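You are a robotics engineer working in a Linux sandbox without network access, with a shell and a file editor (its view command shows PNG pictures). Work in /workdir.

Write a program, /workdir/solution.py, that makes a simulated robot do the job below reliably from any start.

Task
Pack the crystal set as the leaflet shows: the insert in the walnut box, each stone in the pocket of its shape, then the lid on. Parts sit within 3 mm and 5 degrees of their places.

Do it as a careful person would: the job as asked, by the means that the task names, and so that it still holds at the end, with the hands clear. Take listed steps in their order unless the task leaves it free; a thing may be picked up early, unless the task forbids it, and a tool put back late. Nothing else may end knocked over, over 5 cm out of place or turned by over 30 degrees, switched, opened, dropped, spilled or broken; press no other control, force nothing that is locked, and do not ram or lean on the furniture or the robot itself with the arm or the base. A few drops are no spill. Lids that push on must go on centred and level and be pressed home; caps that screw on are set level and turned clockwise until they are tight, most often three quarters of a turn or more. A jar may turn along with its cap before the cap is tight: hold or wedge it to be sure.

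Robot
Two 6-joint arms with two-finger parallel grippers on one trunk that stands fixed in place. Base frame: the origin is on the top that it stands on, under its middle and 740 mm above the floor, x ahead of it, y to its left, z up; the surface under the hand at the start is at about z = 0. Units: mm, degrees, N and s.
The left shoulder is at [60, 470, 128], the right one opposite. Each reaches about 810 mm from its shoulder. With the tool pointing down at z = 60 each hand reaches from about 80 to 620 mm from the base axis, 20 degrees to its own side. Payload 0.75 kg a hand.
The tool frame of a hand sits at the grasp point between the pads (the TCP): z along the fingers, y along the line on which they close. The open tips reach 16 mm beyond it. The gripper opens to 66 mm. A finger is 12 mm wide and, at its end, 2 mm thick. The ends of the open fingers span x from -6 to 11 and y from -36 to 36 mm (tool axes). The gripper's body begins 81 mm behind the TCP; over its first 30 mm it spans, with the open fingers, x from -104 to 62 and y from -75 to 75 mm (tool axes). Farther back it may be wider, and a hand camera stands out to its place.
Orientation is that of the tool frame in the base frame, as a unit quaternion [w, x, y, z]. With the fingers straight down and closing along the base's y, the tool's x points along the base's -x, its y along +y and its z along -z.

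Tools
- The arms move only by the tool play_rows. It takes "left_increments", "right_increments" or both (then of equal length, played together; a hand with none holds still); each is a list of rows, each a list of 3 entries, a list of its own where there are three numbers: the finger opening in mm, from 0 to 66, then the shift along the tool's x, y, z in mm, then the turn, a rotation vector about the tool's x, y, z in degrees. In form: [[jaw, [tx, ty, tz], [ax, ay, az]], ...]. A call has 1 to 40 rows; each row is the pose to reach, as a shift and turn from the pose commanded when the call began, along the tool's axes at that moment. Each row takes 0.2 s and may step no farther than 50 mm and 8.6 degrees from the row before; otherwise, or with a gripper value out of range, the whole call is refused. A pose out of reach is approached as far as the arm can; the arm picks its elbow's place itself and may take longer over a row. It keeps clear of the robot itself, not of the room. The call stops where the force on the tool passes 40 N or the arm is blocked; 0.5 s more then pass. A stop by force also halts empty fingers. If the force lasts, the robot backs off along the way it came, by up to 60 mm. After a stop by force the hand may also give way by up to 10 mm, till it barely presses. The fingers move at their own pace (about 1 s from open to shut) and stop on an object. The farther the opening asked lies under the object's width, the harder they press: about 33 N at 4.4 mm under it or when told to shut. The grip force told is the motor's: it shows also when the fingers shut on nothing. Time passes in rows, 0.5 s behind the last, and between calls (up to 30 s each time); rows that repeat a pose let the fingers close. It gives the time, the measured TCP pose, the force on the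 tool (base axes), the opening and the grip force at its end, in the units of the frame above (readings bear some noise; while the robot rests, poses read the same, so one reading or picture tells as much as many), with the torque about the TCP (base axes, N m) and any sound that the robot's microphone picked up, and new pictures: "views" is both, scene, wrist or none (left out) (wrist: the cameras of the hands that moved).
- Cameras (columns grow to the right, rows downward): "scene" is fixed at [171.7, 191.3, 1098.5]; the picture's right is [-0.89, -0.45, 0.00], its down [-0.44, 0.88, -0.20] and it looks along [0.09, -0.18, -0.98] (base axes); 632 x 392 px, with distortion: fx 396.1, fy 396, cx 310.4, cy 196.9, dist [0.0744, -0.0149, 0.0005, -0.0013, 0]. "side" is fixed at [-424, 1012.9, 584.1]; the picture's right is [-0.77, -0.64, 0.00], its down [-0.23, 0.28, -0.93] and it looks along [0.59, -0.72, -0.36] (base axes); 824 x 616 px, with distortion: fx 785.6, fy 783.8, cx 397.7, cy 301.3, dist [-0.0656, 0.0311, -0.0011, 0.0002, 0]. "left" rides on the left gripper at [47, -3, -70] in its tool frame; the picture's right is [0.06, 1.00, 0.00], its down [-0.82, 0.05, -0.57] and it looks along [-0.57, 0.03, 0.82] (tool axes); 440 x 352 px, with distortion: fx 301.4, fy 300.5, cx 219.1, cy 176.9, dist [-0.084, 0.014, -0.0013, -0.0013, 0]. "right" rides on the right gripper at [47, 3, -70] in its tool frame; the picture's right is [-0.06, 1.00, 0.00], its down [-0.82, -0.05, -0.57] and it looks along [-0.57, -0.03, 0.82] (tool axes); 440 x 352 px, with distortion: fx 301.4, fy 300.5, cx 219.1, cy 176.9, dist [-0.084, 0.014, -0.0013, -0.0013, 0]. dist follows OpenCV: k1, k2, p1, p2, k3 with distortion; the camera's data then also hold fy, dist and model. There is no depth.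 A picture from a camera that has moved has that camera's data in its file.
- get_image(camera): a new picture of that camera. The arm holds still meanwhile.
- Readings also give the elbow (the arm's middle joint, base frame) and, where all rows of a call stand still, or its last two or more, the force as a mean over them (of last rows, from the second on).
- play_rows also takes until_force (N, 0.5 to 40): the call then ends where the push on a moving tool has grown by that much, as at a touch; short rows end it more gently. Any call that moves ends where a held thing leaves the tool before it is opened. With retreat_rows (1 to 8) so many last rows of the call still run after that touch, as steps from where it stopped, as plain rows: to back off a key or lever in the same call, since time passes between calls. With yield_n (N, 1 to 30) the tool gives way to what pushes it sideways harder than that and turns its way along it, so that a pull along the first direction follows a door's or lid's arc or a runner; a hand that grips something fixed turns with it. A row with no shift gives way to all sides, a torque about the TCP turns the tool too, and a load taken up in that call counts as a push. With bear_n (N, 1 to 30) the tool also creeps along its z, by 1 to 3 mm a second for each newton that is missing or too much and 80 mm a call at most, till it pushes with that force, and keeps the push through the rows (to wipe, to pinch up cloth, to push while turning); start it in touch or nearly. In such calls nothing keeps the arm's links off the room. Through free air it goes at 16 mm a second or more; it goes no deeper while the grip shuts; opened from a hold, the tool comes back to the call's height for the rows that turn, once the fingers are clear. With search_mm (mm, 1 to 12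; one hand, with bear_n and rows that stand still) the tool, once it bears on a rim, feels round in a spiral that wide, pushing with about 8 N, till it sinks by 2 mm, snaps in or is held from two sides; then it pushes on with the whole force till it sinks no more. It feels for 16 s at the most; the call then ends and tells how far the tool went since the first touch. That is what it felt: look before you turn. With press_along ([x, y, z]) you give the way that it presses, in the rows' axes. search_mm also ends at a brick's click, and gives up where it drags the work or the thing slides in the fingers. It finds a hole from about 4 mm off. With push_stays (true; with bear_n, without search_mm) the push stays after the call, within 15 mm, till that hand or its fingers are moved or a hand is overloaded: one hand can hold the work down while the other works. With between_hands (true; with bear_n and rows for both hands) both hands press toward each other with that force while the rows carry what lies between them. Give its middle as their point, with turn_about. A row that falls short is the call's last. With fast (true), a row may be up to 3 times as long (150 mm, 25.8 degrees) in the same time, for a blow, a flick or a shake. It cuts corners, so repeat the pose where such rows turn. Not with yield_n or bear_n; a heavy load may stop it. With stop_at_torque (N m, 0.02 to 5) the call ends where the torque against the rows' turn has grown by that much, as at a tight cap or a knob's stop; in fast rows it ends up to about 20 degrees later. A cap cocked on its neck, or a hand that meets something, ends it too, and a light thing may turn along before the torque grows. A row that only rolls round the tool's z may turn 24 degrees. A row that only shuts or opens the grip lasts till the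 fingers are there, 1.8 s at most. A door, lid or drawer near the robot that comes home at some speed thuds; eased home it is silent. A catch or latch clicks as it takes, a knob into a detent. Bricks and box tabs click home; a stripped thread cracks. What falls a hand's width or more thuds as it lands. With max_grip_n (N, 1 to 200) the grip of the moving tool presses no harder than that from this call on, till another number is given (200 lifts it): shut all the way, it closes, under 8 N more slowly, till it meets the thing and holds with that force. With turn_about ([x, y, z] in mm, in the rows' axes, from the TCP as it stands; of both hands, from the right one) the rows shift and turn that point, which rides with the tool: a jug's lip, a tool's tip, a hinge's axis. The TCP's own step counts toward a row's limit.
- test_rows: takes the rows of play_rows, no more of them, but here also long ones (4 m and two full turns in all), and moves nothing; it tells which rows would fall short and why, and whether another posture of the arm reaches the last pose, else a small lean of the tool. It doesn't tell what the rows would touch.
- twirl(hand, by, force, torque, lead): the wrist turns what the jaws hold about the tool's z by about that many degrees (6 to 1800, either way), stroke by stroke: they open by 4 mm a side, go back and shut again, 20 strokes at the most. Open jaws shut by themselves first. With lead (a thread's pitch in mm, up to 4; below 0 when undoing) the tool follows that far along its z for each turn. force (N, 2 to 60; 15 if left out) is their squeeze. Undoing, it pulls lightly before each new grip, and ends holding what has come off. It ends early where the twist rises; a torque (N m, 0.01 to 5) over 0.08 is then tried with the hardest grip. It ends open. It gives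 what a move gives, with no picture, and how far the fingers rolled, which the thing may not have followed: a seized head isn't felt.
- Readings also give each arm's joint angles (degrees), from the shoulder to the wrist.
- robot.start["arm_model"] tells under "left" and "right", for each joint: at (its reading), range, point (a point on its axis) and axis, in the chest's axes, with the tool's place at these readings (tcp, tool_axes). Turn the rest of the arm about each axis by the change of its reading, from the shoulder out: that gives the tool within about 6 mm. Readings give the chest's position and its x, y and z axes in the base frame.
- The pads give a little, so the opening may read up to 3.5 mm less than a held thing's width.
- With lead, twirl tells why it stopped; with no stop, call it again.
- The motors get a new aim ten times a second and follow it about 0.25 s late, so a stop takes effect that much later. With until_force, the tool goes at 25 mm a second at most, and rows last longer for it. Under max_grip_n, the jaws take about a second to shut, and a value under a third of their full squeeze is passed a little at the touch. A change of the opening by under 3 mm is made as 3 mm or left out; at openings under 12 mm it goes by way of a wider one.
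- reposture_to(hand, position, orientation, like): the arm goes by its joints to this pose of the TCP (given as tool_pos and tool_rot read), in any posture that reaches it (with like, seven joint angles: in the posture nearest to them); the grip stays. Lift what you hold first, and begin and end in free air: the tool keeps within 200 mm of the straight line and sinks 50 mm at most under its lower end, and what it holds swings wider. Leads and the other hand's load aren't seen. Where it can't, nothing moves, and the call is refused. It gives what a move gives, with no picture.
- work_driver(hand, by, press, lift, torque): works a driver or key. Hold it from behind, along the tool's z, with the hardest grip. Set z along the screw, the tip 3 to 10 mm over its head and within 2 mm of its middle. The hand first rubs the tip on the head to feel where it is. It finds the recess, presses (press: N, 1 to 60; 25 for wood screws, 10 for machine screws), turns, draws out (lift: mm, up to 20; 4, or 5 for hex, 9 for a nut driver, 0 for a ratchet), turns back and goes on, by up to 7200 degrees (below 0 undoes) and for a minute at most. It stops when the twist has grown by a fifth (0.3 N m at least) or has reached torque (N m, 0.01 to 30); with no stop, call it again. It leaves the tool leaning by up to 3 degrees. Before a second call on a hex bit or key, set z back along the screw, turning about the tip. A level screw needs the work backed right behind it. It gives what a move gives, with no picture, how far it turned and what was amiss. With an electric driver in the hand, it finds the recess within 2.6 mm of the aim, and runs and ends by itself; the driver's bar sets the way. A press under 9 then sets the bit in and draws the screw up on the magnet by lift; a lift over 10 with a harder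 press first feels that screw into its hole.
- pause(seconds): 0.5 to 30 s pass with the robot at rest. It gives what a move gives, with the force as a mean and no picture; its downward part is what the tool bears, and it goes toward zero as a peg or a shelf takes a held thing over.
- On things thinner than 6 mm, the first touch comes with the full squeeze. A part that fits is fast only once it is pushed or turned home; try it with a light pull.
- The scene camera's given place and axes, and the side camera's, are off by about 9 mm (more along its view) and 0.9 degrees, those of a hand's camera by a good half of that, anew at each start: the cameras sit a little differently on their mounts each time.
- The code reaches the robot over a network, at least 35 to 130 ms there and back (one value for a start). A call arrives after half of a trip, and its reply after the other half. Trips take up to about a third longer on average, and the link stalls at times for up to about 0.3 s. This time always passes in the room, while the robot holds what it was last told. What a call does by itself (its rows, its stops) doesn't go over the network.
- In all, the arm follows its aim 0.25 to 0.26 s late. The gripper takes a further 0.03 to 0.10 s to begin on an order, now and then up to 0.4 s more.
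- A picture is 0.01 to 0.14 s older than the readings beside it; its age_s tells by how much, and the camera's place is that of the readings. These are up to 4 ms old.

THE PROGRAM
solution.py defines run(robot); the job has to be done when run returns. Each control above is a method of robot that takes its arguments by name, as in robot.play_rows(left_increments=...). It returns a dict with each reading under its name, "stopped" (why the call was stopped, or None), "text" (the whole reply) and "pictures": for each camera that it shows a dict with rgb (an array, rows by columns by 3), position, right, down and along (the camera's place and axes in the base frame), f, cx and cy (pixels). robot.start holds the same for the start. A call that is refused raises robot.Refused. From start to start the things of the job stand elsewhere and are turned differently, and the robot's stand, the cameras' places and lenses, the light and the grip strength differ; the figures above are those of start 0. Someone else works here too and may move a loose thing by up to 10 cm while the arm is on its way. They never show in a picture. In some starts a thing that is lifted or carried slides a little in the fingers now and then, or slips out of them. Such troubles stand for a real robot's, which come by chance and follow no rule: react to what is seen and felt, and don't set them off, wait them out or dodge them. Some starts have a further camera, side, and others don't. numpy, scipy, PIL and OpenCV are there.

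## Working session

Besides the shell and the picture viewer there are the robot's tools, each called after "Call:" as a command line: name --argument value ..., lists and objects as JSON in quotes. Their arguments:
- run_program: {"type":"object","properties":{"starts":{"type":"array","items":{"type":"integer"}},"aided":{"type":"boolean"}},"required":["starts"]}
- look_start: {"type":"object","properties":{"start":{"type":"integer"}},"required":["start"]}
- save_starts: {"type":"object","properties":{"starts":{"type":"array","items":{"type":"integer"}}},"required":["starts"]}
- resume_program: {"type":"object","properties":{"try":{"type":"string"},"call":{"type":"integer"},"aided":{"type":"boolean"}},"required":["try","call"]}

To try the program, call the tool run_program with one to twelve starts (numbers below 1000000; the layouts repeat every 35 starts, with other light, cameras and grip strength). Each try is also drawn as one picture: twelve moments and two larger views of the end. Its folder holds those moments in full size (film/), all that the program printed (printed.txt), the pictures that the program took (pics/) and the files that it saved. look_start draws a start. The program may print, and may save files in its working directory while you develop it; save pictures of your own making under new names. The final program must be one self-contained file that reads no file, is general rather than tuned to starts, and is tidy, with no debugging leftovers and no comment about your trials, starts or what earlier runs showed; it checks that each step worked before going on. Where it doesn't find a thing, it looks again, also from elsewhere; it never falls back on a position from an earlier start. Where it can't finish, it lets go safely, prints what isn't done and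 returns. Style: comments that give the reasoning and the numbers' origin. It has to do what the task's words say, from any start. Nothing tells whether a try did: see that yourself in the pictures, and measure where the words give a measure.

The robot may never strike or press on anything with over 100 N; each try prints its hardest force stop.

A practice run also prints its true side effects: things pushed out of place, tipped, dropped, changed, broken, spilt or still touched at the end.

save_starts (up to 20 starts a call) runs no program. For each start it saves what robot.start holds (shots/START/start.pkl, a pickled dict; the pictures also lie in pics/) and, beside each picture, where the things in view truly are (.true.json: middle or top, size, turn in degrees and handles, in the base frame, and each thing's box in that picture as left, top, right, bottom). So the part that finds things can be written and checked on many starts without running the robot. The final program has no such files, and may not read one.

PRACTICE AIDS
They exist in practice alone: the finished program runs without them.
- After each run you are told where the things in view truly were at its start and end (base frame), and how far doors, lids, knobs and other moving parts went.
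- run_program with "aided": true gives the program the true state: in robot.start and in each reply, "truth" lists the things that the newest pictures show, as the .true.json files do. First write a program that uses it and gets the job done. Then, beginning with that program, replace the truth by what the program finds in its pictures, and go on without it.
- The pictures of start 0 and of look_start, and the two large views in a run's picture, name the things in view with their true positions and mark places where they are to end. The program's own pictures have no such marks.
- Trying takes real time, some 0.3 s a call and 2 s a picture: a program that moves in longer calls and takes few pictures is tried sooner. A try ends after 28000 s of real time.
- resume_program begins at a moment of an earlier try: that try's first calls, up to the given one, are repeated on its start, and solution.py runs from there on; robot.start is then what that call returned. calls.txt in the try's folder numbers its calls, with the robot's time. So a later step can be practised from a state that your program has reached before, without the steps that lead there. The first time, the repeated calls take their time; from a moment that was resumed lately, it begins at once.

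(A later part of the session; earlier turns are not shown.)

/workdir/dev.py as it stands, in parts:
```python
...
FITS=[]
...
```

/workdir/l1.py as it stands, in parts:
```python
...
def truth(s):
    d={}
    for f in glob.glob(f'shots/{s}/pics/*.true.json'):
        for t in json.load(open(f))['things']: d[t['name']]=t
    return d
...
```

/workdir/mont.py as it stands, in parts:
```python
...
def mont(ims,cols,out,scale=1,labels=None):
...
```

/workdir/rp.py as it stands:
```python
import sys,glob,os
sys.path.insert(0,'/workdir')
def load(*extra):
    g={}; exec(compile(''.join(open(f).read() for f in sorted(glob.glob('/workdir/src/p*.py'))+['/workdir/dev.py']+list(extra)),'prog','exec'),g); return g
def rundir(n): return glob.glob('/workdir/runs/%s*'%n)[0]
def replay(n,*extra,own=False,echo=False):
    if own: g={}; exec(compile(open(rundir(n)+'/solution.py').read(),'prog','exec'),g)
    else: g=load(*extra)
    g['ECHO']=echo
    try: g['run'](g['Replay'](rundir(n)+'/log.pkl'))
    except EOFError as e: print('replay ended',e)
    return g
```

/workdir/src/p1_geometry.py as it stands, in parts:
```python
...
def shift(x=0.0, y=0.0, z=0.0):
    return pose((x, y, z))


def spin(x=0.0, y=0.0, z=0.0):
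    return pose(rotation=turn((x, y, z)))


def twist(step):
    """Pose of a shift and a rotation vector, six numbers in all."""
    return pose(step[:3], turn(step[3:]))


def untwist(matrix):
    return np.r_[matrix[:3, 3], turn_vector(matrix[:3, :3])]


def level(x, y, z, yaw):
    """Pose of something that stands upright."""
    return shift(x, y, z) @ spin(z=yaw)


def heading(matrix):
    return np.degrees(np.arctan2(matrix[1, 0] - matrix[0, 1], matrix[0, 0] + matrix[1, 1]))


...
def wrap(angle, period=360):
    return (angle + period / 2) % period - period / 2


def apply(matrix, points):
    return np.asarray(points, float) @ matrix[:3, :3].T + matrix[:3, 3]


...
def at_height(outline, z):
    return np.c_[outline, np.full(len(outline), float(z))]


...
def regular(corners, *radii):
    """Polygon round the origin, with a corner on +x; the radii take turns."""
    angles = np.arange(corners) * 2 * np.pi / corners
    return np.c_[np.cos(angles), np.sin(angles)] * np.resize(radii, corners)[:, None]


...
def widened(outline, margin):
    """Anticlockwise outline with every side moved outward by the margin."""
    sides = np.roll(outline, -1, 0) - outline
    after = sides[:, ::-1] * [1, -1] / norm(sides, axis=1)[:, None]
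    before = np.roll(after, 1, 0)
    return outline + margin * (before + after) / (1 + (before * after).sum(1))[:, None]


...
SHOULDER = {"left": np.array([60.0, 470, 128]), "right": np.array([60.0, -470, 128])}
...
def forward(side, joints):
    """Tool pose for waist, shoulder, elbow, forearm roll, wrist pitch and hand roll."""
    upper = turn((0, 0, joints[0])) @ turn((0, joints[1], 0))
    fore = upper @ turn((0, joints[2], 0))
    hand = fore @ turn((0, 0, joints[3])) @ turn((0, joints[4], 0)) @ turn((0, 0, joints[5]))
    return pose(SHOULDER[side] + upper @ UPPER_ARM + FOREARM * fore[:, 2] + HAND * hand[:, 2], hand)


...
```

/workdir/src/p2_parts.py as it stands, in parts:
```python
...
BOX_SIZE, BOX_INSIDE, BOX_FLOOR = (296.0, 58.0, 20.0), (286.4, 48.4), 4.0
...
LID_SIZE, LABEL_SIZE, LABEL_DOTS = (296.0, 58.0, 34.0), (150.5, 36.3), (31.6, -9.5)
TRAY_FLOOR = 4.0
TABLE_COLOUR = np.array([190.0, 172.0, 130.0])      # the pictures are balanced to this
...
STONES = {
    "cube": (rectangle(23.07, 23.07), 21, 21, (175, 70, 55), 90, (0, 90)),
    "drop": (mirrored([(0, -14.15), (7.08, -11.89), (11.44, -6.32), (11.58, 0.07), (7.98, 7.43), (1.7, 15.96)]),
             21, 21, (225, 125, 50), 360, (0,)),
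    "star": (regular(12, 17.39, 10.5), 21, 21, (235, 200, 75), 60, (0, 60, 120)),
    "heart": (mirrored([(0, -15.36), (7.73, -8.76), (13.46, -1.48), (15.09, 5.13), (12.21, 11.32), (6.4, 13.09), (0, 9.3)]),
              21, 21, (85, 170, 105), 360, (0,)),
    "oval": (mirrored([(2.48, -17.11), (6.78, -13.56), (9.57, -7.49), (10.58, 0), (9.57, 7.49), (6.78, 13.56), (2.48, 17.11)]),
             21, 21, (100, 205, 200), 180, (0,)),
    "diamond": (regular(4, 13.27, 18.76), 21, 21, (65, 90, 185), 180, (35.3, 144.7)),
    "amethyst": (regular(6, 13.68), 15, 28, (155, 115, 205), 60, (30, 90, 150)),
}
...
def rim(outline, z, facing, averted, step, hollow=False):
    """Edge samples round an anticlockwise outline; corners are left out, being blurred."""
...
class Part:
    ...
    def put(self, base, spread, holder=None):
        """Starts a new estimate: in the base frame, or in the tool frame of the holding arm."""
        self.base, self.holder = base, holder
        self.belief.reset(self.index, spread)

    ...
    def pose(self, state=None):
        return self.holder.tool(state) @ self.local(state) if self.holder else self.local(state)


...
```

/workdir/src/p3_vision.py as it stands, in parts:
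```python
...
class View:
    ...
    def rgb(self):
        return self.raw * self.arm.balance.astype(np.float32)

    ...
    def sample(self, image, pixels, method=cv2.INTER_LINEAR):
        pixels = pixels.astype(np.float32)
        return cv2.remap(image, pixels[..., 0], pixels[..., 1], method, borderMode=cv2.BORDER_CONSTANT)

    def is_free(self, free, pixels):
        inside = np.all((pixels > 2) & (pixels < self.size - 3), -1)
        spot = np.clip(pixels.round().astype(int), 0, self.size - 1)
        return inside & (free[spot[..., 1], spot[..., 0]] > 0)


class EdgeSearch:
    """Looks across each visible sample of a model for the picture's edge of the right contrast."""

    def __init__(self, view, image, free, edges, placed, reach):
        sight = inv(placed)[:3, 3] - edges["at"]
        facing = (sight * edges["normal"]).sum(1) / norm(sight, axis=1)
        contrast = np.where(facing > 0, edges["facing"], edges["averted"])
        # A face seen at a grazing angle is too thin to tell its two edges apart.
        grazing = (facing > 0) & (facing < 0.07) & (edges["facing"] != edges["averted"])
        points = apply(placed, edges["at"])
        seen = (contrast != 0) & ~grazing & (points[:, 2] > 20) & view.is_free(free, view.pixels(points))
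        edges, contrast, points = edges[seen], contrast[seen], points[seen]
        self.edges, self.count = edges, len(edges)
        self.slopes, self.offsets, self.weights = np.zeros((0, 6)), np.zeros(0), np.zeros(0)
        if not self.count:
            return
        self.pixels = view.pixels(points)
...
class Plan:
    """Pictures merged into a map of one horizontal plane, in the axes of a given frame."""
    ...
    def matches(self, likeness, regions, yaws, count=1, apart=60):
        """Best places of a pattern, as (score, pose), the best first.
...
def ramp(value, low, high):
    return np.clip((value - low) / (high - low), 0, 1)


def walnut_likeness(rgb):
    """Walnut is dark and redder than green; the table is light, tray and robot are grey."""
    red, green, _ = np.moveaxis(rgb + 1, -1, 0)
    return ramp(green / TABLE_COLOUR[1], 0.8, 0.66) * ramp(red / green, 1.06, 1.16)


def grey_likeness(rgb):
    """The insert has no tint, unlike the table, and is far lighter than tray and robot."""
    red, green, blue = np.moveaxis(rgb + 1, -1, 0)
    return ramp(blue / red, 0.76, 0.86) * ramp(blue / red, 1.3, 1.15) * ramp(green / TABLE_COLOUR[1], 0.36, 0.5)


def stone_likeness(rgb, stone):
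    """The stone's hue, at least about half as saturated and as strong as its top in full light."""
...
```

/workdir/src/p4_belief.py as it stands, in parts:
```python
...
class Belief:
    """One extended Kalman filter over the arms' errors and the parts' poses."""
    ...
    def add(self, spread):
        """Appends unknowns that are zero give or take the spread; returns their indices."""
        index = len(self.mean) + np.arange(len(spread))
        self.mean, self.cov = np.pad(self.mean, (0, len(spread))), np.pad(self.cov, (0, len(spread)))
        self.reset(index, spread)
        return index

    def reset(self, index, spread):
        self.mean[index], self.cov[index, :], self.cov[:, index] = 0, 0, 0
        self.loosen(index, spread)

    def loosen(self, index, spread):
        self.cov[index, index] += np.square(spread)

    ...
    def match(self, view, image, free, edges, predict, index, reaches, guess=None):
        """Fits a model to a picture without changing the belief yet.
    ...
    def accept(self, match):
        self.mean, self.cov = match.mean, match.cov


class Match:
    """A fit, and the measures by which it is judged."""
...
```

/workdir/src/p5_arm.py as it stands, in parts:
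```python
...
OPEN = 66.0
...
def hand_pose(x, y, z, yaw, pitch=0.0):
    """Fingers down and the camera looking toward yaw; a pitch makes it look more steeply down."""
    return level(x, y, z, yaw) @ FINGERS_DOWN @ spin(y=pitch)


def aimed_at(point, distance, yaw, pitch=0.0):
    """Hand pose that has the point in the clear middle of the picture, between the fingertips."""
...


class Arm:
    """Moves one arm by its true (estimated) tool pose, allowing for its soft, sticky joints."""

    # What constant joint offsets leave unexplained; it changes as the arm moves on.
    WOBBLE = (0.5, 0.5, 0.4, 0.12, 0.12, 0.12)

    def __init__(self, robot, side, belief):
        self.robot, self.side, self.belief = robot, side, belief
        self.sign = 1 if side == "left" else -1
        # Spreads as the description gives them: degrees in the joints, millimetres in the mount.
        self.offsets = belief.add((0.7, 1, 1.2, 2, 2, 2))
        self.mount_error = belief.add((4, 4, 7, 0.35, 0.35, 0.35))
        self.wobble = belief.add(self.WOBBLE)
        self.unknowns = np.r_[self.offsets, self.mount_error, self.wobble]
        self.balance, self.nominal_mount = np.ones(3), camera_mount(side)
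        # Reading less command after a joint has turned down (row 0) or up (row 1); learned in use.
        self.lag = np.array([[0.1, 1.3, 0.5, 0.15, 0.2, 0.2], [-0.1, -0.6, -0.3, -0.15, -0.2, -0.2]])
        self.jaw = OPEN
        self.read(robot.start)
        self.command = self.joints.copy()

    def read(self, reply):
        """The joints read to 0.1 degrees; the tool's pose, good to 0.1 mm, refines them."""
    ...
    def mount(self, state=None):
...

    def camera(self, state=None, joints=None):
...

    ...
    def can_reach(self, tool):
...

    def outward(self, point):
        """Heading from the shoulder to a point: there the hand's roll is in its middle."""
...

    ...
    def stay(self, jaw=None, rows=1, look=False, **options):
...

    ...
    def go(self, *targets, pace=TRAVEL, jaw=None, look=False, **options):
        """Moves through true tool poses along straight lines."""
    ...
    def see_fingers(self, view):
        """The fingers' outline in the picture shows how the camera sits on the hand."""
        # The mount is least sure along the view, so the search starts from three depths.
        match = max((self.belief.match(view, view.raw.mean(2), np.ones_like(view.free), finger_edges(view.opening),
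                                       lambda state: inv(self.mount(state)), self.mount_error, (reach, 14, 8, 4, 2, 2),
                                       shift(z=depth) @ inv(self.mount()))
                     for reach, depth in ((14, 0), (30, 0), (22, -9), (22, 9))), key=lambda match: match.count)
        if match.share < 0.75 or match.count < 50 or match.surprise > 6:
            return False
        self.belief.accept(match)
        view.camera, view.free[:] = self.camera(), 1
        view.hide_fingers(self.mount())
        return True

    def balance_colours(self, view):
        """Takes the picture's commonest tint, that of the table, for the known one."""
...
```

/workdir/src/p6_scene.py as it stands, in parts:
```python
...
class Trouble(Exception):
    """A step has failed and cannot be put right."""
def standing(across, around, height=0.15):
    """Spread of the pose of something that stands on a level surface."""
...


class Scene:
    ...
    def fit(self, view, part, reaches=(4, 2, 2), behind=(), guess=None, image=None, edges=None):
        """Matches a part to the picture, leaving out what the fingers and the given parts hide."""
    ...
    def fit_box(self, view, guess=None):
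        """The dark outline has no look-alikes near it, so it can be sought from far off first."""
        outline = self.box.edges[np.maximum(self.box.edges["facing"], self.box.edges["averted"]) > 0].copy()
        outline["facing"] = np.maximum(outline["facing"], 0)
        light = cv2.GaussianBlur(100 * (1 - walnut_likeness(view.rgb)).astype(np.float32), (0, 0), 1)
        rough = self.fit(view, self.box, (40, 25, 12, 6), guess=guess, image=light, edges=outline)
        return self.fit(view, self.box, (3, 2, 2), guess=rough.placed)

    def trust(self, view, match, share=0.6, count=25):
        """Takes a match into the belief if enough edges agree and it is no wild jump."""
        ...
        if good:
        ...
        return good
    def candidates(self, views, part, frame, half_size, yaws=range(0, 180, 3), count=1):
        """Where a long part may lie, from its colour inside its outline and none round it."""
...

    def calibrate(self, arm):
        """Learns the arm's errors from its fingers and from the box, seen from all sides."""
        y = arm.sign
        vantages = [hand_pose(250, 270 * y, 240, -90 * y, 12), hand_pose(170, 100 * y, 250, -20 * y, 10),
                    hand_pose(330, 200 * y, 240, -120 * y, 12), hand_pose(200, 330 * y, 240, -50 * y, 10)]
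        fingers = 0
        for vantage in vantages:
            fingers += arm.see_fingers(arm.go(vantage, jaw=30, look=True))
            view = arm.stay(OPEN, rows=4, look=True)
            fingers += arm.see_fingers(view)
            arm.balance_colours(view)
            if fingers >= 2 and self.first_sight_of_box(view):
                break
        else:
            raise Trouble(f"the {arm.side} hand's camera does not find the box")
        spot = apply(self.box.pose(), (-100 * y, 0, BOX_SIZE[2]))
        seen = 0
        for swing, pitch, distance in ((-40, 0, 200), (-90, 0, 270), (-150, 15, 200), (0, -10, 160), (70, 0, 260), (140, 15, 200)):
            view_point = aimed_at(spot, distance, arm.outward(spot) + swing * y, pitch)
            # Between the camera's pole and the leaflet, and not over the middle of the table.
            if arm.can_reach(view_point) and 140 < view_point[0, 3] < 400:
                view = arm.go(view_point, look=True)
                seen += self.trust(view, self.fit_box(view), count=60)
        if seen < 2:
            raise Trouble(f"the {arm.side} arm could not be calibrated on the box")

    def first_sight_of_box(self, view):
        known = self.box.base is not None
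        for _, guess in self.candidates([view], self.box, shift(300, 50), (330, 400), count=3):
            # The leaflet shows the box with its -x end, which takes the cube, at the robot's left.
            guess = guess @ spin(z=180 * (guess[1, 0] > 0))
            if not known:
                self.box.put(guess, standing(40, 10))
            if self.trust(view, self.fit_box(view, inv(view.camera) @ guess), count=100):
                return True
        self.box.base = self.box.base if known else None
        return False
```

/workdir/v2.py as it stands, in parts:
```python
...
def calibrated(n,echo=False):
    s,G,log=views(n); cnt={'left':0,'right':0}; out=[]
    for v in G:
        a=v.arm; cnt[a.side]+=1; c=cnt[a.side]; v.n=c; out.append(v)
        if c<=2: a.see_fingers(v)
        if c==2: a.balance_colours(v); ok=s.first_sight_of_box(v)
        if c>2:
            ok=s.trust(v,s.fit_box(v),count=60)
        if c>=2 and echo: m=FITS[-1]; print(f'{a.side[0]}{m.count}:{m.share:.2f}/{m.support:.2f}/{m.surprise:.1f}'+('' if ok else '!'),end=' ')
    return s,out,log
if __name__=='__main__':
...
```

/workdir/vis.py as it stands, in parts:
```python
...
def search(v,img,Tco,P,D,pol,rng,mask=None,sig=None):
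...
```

View /workdir/tmp/a.png

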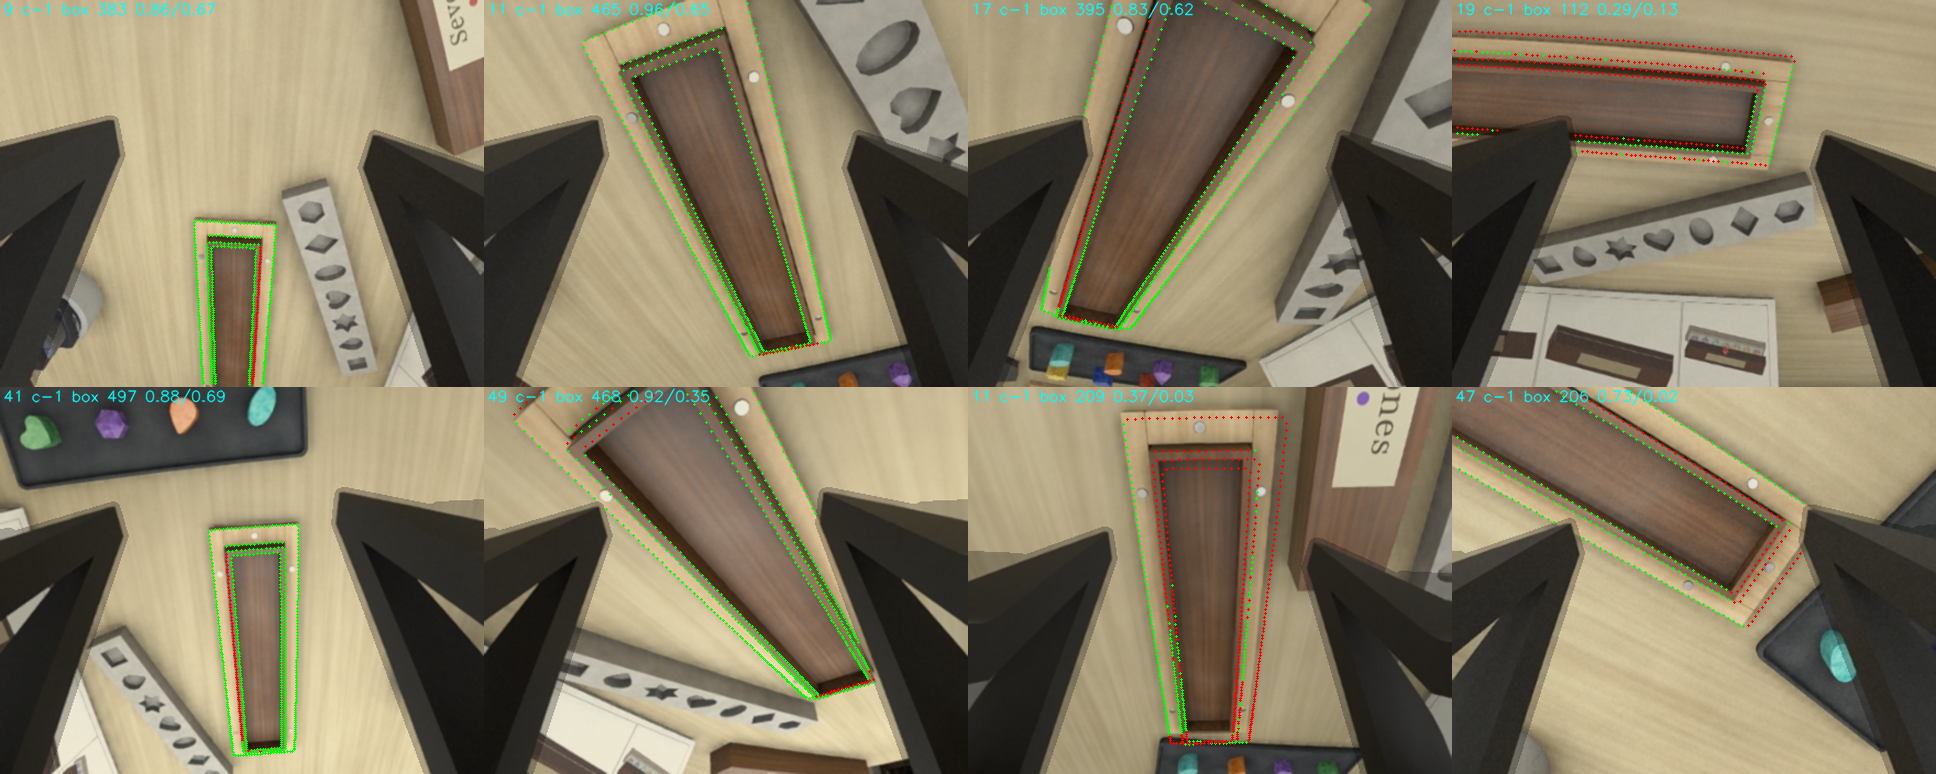

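```bash
cd /workdir && python - <<'E'
s=open('src/p6_scene.py').read()
s=s.replace('''        rough = self.fit(view, self.box, (40, 25, 12, 6), guess=guess, image=light, edges=outline)
        return self.fit(view, self.box, (3, 2, 2), guess=rough.placed)
''','''        roughs = [self.fit(view, self.box, (reach, 12, 6), guess=guess, image=light, edges=outline) for reach in (8, 20, 40)]
        return max((self.fit(view, self.box, (4, 2, 2), guess=rough.placed) for rough in roughs), key=Match.merit)
''').replace("hand_pose(250, 270 * y, 240, -90 * y, 12)","hand_pose(250, 225 * y, 250, -90 * y, 10)")
open('src/p6_scene.py','w').write(s)
s=open('src/p4_belief.py').read()
s=s.rstrip()+'''

    def merit(self):
        return self.count * (1 + self.support)


'''
open('src/p4_belief.py','w').write(s)
s=open('src/p3_vision.py').read()
s=s.replace('''grazing = (facing > 0) & (facing < 0.07) & (edges["facing"] != edges["averted"])''','''grazing = (facing > 0.15 * edges["facing"] * edges["averted"]) & (facing < 0.1) & (edges["facing"] != edges["averted"])''')
open('src/p3_vision.py','w').write(s)
s=open('src/p5_arm.py').read()
s=s.replace("(0.7, 1, 1.2, 2, 2, 2)","(1, 1, 1.2, 2.5, 2.5, 3)")
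open('src/p5_arm.py','w').write(s)
s=open('v2.py').read()
s=s.replace("ok=s.trust(v,s.fit_box(v),count=60)","m=s.fit_box(v); FITS.append(m); ok=s.trust(v,m,count=60); v.m=m if ok else None").replace("v.n=c;","v.n=c; v.m=None;")
open('v2.py','w').write(s)
E
cat > v4.py <<'E'
from v2 import *
from scipy.optimize import least_squares
for n in ('006_start6','006_start9','006_start15'):
    s,V,log=calibrated(n,True); print()
    for a in(s.left,s.right):
        O=[]
        for v in V:
            if v.arm is a and v.m is not None and v.m.count>150:
                m=v.m; S=m.search; A=S.slopes[m.matched]; H=A.T@A/.4**2+np.eye(6)*1e-2
                # free fit
                bel=Belief(); ix=bel.add([5,5,5,2,2,2]); mm=bel.match(v,v.rgb.mean(2),v.free,s.box.edges,lambda x:m.placed@twist(x),ix,(2,2))
                prev=[r for _,kw,r in log[:v.k] if a.side+'_increments' in kw][-1]; q=v.joints; b=Arm.__new__(Arm); b.side=a.side;b.sign=a.sign; b.read(prev)
                O.append((q,mm.placed,np.linalg.cholesky(inv(mm.cov+np.diag([.1,.1,.15,.05,.05,.03])**2)).T,np.sign(q-b.joints)))
        M=a.mount(); B=s.box.pose()
        def res(x,sag,bl):
            out=[x[:6]/3,x[6:12]/[.3,.3,.3,.2,.2,.2],x[12:15]/10,x[15:19]/sag,x[19:25]/bl]
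            for q,T,W,d in O:
                F=forward(a.side,q); u=np.array([np.cos(np.radians(q[0])),np.sin(np.radians(q[0])),0]); w=F[:3,3]-100*F[:3,2]-SHOULDER[a.side]
                e=(w@u-300*np.sin(np.radians(q[1]+11)))
                g=np.array([0,x[15]*(w@u-400)/400,x[16]*(e-300)/300,x[17]*(np.cross([0,0,1],u)@F[:3,2]),x[18]*(F[:3,2]@u),0])
                out.append(W@untwist(inv(T)@inv(forward(a.side,q+x[:6]+g+d*x[19:25])@M@twist(x[6:12]))@B@level(x[12],x[13],0,x[14])))
            return np.concatenate(out)
        for sag,bl in((1e-3,1e-3),(1,1e-3),(1e-3,.3)):
            r=least_squares(res,np.r_[s.belief.mean[a.offsets],np.zeros(19)],args=(sag,bl)); print(' ',a.side,len(O)*6,round(2*r.cost),r.x[15:19] if sag==1 else r.x[19:] if bl>.1 else r.x[:6])
E
python v4.py
```

```text
l454:0.98/0.80/0.8 l180:0.41/0.20/11.6! l377:1.00/0.98/0.5 l293:1.00/1.00/1.1 l382:0.99/0.72/2.0 l444:1.00/1.00/1.2 l183:1.00/1.00/0.5 l567:1.00/0.99/0.5 l312:1.00/1.00/0.6 l149:1.00/1.00/1.0 l0:0.00/1.00/0.0! l306:1.00/0.98/1.3 r250:1.00/1.00/0.9 r448:0.95/0.62/0.7 r345:1.00/1.00/1.3 r244:1.00/1.00/0.8 r369:0.88/0.40/2.1 r395:1.00/1.00/1.7 r209:1.00/1.00/0.9 r135:1.00/1.00/0.4 r22:1.00/1.00/0.5! r0:0.00/1.00/0.0! 
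  left 48 28 [-0.34  0.16 -0.35 -0.31 -1.75 -0.54]
  left 48 25 [-0.27 -0.16  0.01  0.01]
  left 48 22 [ 0.01  0.    0.03 -0.    0.03  0.  ]
  right 36 37 [-0.4   0.38 -0.42 -1.    1.26 -1.08]
  right 36 30 [-0.7   1.4  -0.   -0.46]
  right 36 19 [ 0.   -0.06 -0.06  0.01 -0.06  0.01]
l321:1.00/1.00/2.8 l465:0.96/0.65/2.2 l371:1.00/1.00/2.2 l256:1.00/1.00/0.7 l389:0.96/0.69/2.4 l111:0.29/0.13/5.7! l194:0.98/0.95/0.7 l151:1.00/1.00/1.6 l165:1.00/1.00/0.6 l0:0.00/1.00/0.0! l0:0.00/1.00/0.0! l407:1.00/0.99/1.4 r417:1.00/0.96/2.6 r385:0.94/0.62/3.9 r352:0.90/0.03/6.1! r239:1.00/1.00/1.8 r436:0.95/0.56/2.3 r414:1.00/1.00/3.4 r222:1.00/1.00/1.6 
  left 48 64 [ 1.48 -0.44 -0.22 -4.44  2.29  3.73]
  left 48 58 [-0.24 -0.77  0.08  0.21]
  left 48 32 [ 0.04  0.01  0.02  0.05 -0.04 -0.01]
  right 30 17 [-0.68 -0.   -0.23  3.24 -0.38 -1.58]
  right 30 16 [ 0.17 -0.36  0.08 -0.04]
  right 30 15 [ 0.01  0.   -0.01  0.03 -0.03 -0.  ]
l467:0.99/0.87/1.0 l440:0.93/0.42/2.1 l378:1.00/1.00/1.6 l270:1.00/1.00/1.6 l352:0.93/0.37/2.0 l412:1.00/1.00/1.9 l198:0.98/0.94/1.2 l321:1.00/1.00/1.5 l310:1.00/1.00/1.2 l112:1.00/1.00/1.8 l0:0.00/1.00/0.0! l527:1.00/0.99/1.5 r187:1.00/1.00/1.4 r202:1.00/1.00/1.8 r271:1.00/0.99/2.1 r357:1.00/1.00/1.3 r351:0.99/0.99/1.2 r470:0.96/0.64/1.9 r392:1.00/1.00/2.4 r259:1.00/1.00/1.8 r435:0.94/0.56/1.4 r413:1.00/0.98/2.1 r225:1.00/1.00/0.8 r104:1.00/1.00/0.9 r0:0.00/1.00/0.0! r0:0.00/1.00/0.0! 
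  left 54 87 [-0.18  0.2   0.03  1.13  1.31  3.54]
  left 54 76 [ 0.08 -0.62 -0.17  0.33]
  left 54 75 [0.01 0.03 0.05 0.02 0.02 0.01]
  right 60 39 [ 1.09  0.22  0.14 -3.43  0.7   1.3 ]
  right 60 36 [ 0.01 -0.22 -0.05  0.25]
  right 60 33 [ 0.    0.    0.02 -0.01  0.   -0.03]
```

```bash
cd /workdir && python - <<'E'
s=open('src/p5_arm.py').read()
s=s.replace('''    WOBBLE = (0.5, 0.5, 0.4, 0.12, 0.12, 0.12)
''','''    WOBBLE = (0.5, 0.5, 0.4, 0.12, 0.12, 0.12)
    # Spreads as the description gives them: degrees in the joints, millimetres in the mount.
    OFFSETS, MOUNT_ERROR = (1, 1, 1.2, 2.5, 2.5, 3), (4, 4, 7, 0.35, 0.35, 0.35)
''')
a=s.index("        # Spreads as the description gives them: degrees in the joints, millimetres in the mount.\n        self.offsets"); b=s.index("        self.unknowns =")
s=s[:a]+"        self.offsets, self.mount_error, self.wobble = map(belief.add, (self.OFFSETS, self.MOUNT_ERROR, self.WOBBLE))\n"+s[b:]
s=s.replace('''        view.camera, view.free[:] = self.camera(), 1''','''        view.camera, view.free[:] = self.camera(joints=view.joints), 1''')
open('src/p5_arm.py','w').write(s)
s=open('src/p6_scene.py').read()
s=s[:s.index("    def calibrate(self, arm):")]+'''    def calibrate(self, arm):
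        """Learns the arm's errors from its fingers and from the box, seen from all sides."""
        y = arm.sign
        finger_views = []
        for vantage in ((250, 225 * y, 250, -90 * y), (170, 100 * y, 250, -20 * y), (330, 200 * y, 240, -120 * y), (200, 330 * y, 240, -50 * y)):
            views = arm.go(hand_pose(*vantage, 10), jaw=30, look=True), arm.stay(OPEN, rows=4, look=True)
            finger_views += [view for view in views if arm.see_fingers(view)]
            arm.balance_colours(views[1])
            if len(finger_views) >= 2 and self.first_sight_of_box(views[1]):
                break
        else:
            raise Trouble(f"the {arm.side} hand's camera does not find the box")
        box_views, spot = [views[1]], apply(self.box.pose(), (-100 * y, 0, BOX_SIZE[2]))
        for swing, pitch, distance in ((-150, 15, 200), (-90, 5, 270), (-40, 5, 200), (0, -10, 160), (70, 0, 260), (140, 15, 200)):
            vantage = aimed_at(spot, distance, arm.outward(spot) + swing * y, pitch)
            # Between the camera's pole and the leaflet.
            if arm.can_reach(vantage) and 140 < vantage[0, 3] < 400:
                box_views.append(arm.go(vantage, look=True))
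                self.trust(box_views[-1], self.fit_box(box_views[-1]), count=60)
        return finger_views, box_views

    def recalibrate(self, pictures):
        """Goes over all pictures again: the first fits were linearised degrees from the truth."""
        self.belief.cov[:] = 0
        self.box.put(self.box.pose(), standing(20, 5))
        for arm, (finger_views, box_views) in pictures.items():
            self.belief.loosen(arm.unknowns, arm.OFFSETS + arm.MOUNT_ERROR + arm.WOBBLE)
            for view in finger_views:
                arm.see_fingers(view)
            seen = 0
            for view in box_views:
                self.belief.reset(arm.wobble, arm.WOBBLE)
                seen += self.trust(view, max(self.fit(view, self.box), self.fit_box(view), key=Match.merit), count=60)
            self.belief.reset(arm.wobble, arm.WOBBLE)
            if seen < 3:
                raise Trouble(f"the {arm.side} arm could not be calibrated on the box")

    def first_sight_of_box(self, view):
        known = self.box.base is not None
        for _, guess in self.candidates([view], self.box, shift(300, 50), (330, 400), count=3):
            # The leaflet shows the box with its -x end, which takes the cube, at the robot's left.
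            guess = guess @ spin(z=180 * (guess[1, 0] > 0))
            if not known:
                self.box.put(guess, standing(40, 10))
            if self.trust(view, self.fit_box(view, inv(view.camera) @ guess), share=0.7, count=100):
                return True
        self.box.base = self.box.base if known else None
        return False

    def dots_agree(self, view, placed):
        """The label's row of dots runs from red to purple; the wrong way round, text lies there."""
        spots = at_height([(LABEL_DOTS[0] * share, LABEL_DOTS[1]) for share in np.linspace(-1, 1, 7)], LID_SIZE[2])
        pixels = view.pixels(apply(placed, spots))
        red, _, blue = view.sample(view.rgb, pixels[None])[0].T + 1
        warmth = np.log(red / blue)
        return view.is_free(view.free, pixels).all() and warmth[:3].mean() - warmth[4:].mean() > 0.4

    def locate_long(self, views, part, frame, half_size):
        """Finds the insert or the lid in these pictures, and which way round it lies."""
        for score, guess in self.candidates(views, part, frame, half_size, count=3):
            if score < 0.3:
                break
            for view in sorted(views, key=lambda view: -view.coverage(guess, part))[:2]:
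                fits = []
                for base in (guess, guess @ spin(z=180)):
                    part.put(base, standing(10, 3))
                    match = max((self.fit(view, part, (reach, 4, 2, 2)) for reach in (5, 12)), key=Match.merit)
                    if part is self.insert or self.dots_agree(view, match.placed):
                        fits.append((match.merit(), base, match))
                fits.sort(key=lambda entry: -entry[0])
                if fits and (len(fits) == 1 or fits[0][0] > 1.15 * fits[1][0]):
                    _, part.base, match = fits[0]
                    if self.trust(view, match, share=0.65, count=100):
                        return True
        return False

    def locate_stone(self, views, stone, frame, half_size):
        """Finds a stone by its colour, and its turn by its outline; the edges confirm the shape."""
        plan = Plan(views, frame @ shift(z=stone.top), half_size, 2.0)
        blob = [(regular(16, 10), None, 0.7), (regular(16, 36), regular(16, 28), -0.3)]
        for score, spot in plan.matches(stone_likeness(plan.rgb, stone), blob, [0], count=3, apart=30):
            if score < 0.45:
                break
            for view in sorted(views, key=lambda view: -view.coverage(spot @ shift(z=-stone.top), stone))[:2]:
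                if self.stone_at(view, stone, spot[:2, 3]):
                    return True
        return False

    def stone_at(self, view, stone, spot):
        near = Plan([view], shift(*spot), (40, 40), 2.0)
        on_tray = near.seen.any() and np.mean(near.rgb[near.seen].mean(1) < 0.5 * TABLE_COLOUR.mean()) > 0.5
        floor = TRAY_FLOOR * on_tray
        plan = Plan([view], shift(*spot, floor + stone.top), (32, 32), 0.5)
        strength = (plan.rgb @ stone.feature) * (stone_likeness(plan.rgb, stone) > 0.1)
        if not strength.any():
            return False
        # The sides show about half the top's colour, so the top is what exceeds two thirds of it.
        top = ramp(strength / np.percentile(strength[strength != 0], 75), 0.45, 0.85)
        regions = [(stone.outline, widened(stone.outline, -3), 0.5), (widened(stone.outline, 3), stone.outline, -0.5)]
        guess = plan.matches(top, regions, range(0, stone.period, 4))[0][1]
        stone.put(guess @ shift(z=-stone.top), standing(2, 4, 0.4 if on_tray else 0.2))
        return self.trust(view, self.fit(view, stone), share=0.7, count=40)


'''
open('src/p6_scene.py','w').write(s)
s=open('src/p3_vision.py').read()
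s=s.replace('''

class EdgeSearch:''','''
    def coverage(self, place, part):
        """How well the picture shows a part at this place: the share in view, over its distance."""
        points = apply(inv(self.camera) @ place, part.edges["at"])
        return (self.is_free(self.free, self.pixels(points)) & (points[:, 2] > 20)).mean() ** 3 / norm(points.mean(0))


class EdgeSearch:''',1)
open('src/p3_vision.py','w').write(s)
s=open('v2.py').read()
s=s.replace("    return s,out,log","    s.recalibrate({a:([v for v in out if v.arm is a][:2],[v for v in out if v.arm is a and 2<=v.n<=8 and v.m is not None or v.arm is a and v.n==2]) for a in(s.left,s.right) if cnt[a.side]})\n    for v in out: v.camera=v.arm.camera(joints=v.joints)\n    return s,out,log")
open('v2.py','w').write(s)
E
cat > v5.py <<'E'
from v2 import *
ims=[]
for n in ('006_start6','006_start9','006_start15'):
    s,V,log=calibrated(n); T={t['name'].split()[-1] if 'ameth' not in t['name'] else 'amethyst':t for t in log[0][2]['truth']}
    print(n,s.box.pose()[:3,3],round(heading(s.box.pose()),2),s.belief.mean[s.left.offsets],s.belief.mean[s.right.offsets])
    W=[v for v in V if v.arm is s.left][-5:]
    def rep(p,ok):
        if ok: m=FITS[-1]; print('  ',p.name,(p.pose()[:2,3]-T[p.name]['centre'][:2]).round(1),round(p.pose()[2,3],1),round(wrap(heading(p.pose())-T[p.name]['yaw'],getattr(p,'period',360)),1),m.count,round(m.share,2),end=';')
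        else: print('  ',p.name,'NOT FOUND',end=';')
    for p in(s.insert,s.lid): print([round(float(c[0]),2) for c in s.candidates(W,p,shift(350,250),(350,450),count=3)],end=''); rep(p,s.locate_long(W,p,shift(350,250),(350,450)))
    P=Plan(W,shift(350,250,28),(350,450),3.); ims+=[P.rgb[:,:,::-1].clip(0,255).astype(np.uint8),(np.dstack([grey_likeness(P.rgb),0*P.seen,walnut_likeness(P.rgb)])*255).astype(np.uint8)]
    if n!='006_start9':
        W=[v for v in V if v.arm is s.right][-3:]
        for p in s.stones:
            ok=s.locate_stone(W,p,shift(320,-250),(250,250)); rep(p,ok)
            if ok:
                v=FITS[-1].view; print(v.sample(v.rgb,v.pixels(apply(inv(v.camera)@p.pose(),at_height(regular(12,5,2),p.top)))[None])[0].mean(0).round(),end='')
        P=Plan(W,shift(320,-250,25),(175,225),1.5); ims+=[P.rgb[:,:,::-1].clip(0,255).astype(np.uint8),sum(stone_likeness(P.rgb,p)[...,None]*p.colour[::-1] for p in s.stones).clip(0,255).astype(np.uint8)]
    print()
mont(ims,5,'tmp/a.png',1.4)
E
python v5.py
```

```text
006_start6 [278.57  57.07   0.  ] -90.66 [-0.36  0.44 -0.69 -0.32 -1.65 -0.43] [-0.56  0.42 -0.44 -0.92  1.21 -1.07]
[0.82, 0.62, 0.62]   insert [ 5.4 -5.1] 0.0 -0.6 418 1.0;[0.54, 0.48, 0.39]   lid [ 6.6 -4.4] 0.0 -0.3 347 0.92;   cube [-1.  -4.8] 4.1 0.2 93 1.0;[208. 124. 109.]   drop NOT FOUND;   star NOT FOUND;   heart [-0.3 -6.7] 4.0 -0.1 83 0.94;[149. 215. 149.]   oval [ 0.4 -3.7] 3.8 -0.8 75 0.89;[128. 220. 206.]   diamond [-1.3 -4.2] 3.9 -1.0 89 1.0;[107. 130. 208.]   amethyst [ 0.1 -5.1] 4.1 1.2 81 0.93;[138. 100. 176.]
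006_start9 [221.43 -40.36  -0.02] -89.39 [ 1.94 -0.89  0.36 -4.62  2.23  3.98] [-0.85 -1.1   1.05  3.27 -0.58 -1.47]
[0.66, 0.66, 0.59]   insert [-4.2 -0.7] 0.1 0.9 270 0.67;[0.71, 0.4, 0.35]   lid [-8.8 -2.2] 0.0 0.4 397 1.0;
006_start15 [222.14 108.98  -0.1 ] -89.86 [-0.2   0.78 -0.74  1.16  1.5   3.46] [ 1.04  0.62 -0.65 -3.44  1.04  1.22]
[0.84, 0.64, 0.63]   insert [-1.1  1.9] -0.0 0.2 227 0.64;[0.76, 0.58, 0.42]   lid [-1.7  3.1] 0.0 0.4 271 1.0;   cube [-1.2 -0.5] 3.9 -0.1 101 0.95;[215.  92.  70.]   drop NOT FOUND;   star NOT FOUND;   heart [-0.2 -0.8] 4.0 -1.2 88 1.0;[152. 229. 154.]   oval [-1.3 -1.1] 4.2 0.3 64 0.88;[185. 276. 267.]   diamond [-2.1 -0.9] 3.9 0.1 96 1.0;[ 94. 121. 221.]   amethyst [-0.5 -0.7] 4.1 -0.9 79 0.91;[157. 110. 207.]
```

View /workdir/tmp/a.png

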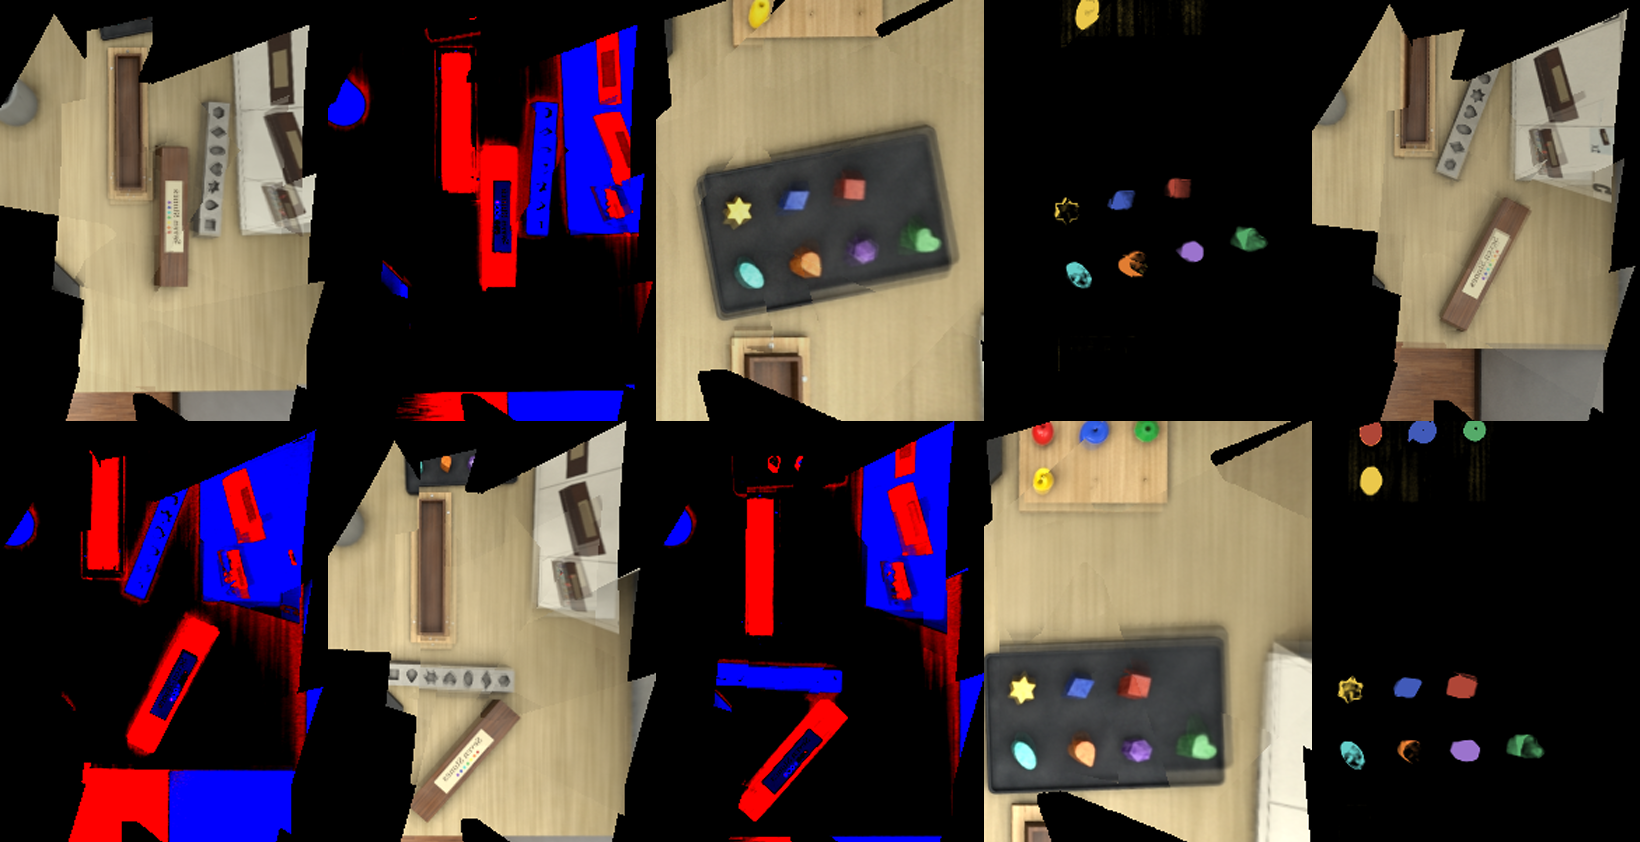

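```bash
cd /workdir && python - <<'E'
s=open('src/p2_parts.py').read()
for a,b in(("(175, 70, 55)","(205, 100, 82)"),("(225, 125, 50)","(238, 152, 85)"),("(235, 200, 75)","(245, 222, 110)"),("(85, 170, 105)","(135, 208, 140)"),("(100, 205, 200)","(140, 228, 215)"),("(65, 90, 185)","(95, 120, 210)"),("(155, 115, 205)","(148, 105, 192)")): s=s.replace(a,b)
open('src/p2_parts.py','w').write(s)
E
cat > v6.py <<'E'
from v2 import *
for n in ('006_start6','006_start15'):
    s,V,log=calibrated(n); W=[v for v in V if v.arm is s.right][-3:]
    for p in s.stones:
        if s.locate_stone(W,p,shift(320,-250),(250,250)):
            out=[]
            for v in W:
                if v.coverage(p.pose(),p)*300>.6:
                    c=v.sample(v.rgb,v.pixels(apply(inv(v.camera)@p.pose(),at_height(regular(12,5,2),p.top)))[None])[0].mean(0); ch=c-c.mean()
                    out.append(f"{c.round().astype(int)} h{np.degrees(np.arccos(ch@p.feature/norm(ch))):.0f} s{norm(ch)/(c.mean()+5)/(norm(p.colour-p.colour.mean())/p.colour.mean()):.2f}")
            print(p.name,*out)
        else: print(p.name,'no')
    p=s.stones[6]; base=p.pose(); mean,cov=s.belief.mean.copy(),s.belief.cov.copy()
    for z in (13,14,15,16,17,18,19):
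        s.belief.mean,s.belief.cov=mean.copy(),cov.copy(); p.put(base,standing(2,3,.1)); E=np.concatenate([rim(p.outline,z,-1,-1,1),rim(p.outline,0,-1,0,1.5)]); r=[]
        for v in W:
            m=s.fit(v,p,edges=E); s.belief.accept(m); r+=list(abs(m.search.offsets[m.search.weights>0]).clip(0,1.5))
        print(z,round(np.mean(r),3),end='; ')
    print()
E
python v6.py
```

```text
cube [172  73  54] h1 s1.18 [208 124 109] h0 s0.68 [203 113  98] h0 s0.77
drop [224 160  94] h4 s0.81 [223 168  96] h8 s0.78
star [223 213 102] h5 s0.97 [224 229 154] h13 s0.54
heart [111 188 110] h4 s1.25 [149 215 149] h3 s0.85 [154 220 155] h3 s0.82
oval [128 220 206] hnan s1.06
diamond [ 63  88 175] h1 s1.21 [107 130 208] h0 s0.81 [ 99 122 204] h0 s0.88
amethyst [152 115 190] h1 s0.81 [138 100 176] h1 s0.91 [124  89 161] h0 s0.95
13 0.47; 14 0.372; 15 0.273; 16 0.243; 17 0.339; 18 0.441; 19 0.512; 
cube [215  92  70] h0 s1.16
drop [277 206 135] h4 s0.69 [277 201 137] h1 s0.69
star [278 272 137] h7 s0.91 [277 267 169] h4 s0.65
heart [152 229 154] h2 s0.95 [180 240 181] h2 s0.67
oval [185 276 267] h3 s0.83
diamond [ 78 109 217] h0 s1.22 [ 94 121 221] h0 s1.05
amethyst [157 110 207] h1 s1.02
13 0.457; 14 0.367; 15 0.303; 16 0.234; 17 0.285; 18 0.382; 19 0.48; /workdir/v6.py:10: RuntimeWarning: invalid value encountered in arccos
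  out.append(f"{c.round().astype(int)} h{np.degrees(np.arccos(ch@p.feature/norm(ch))):.0f} s{norm(ch)/(c.mean()+5)/(norm(p.colour-p.colour.mean())/p.colour.mean()):.2f}")
```

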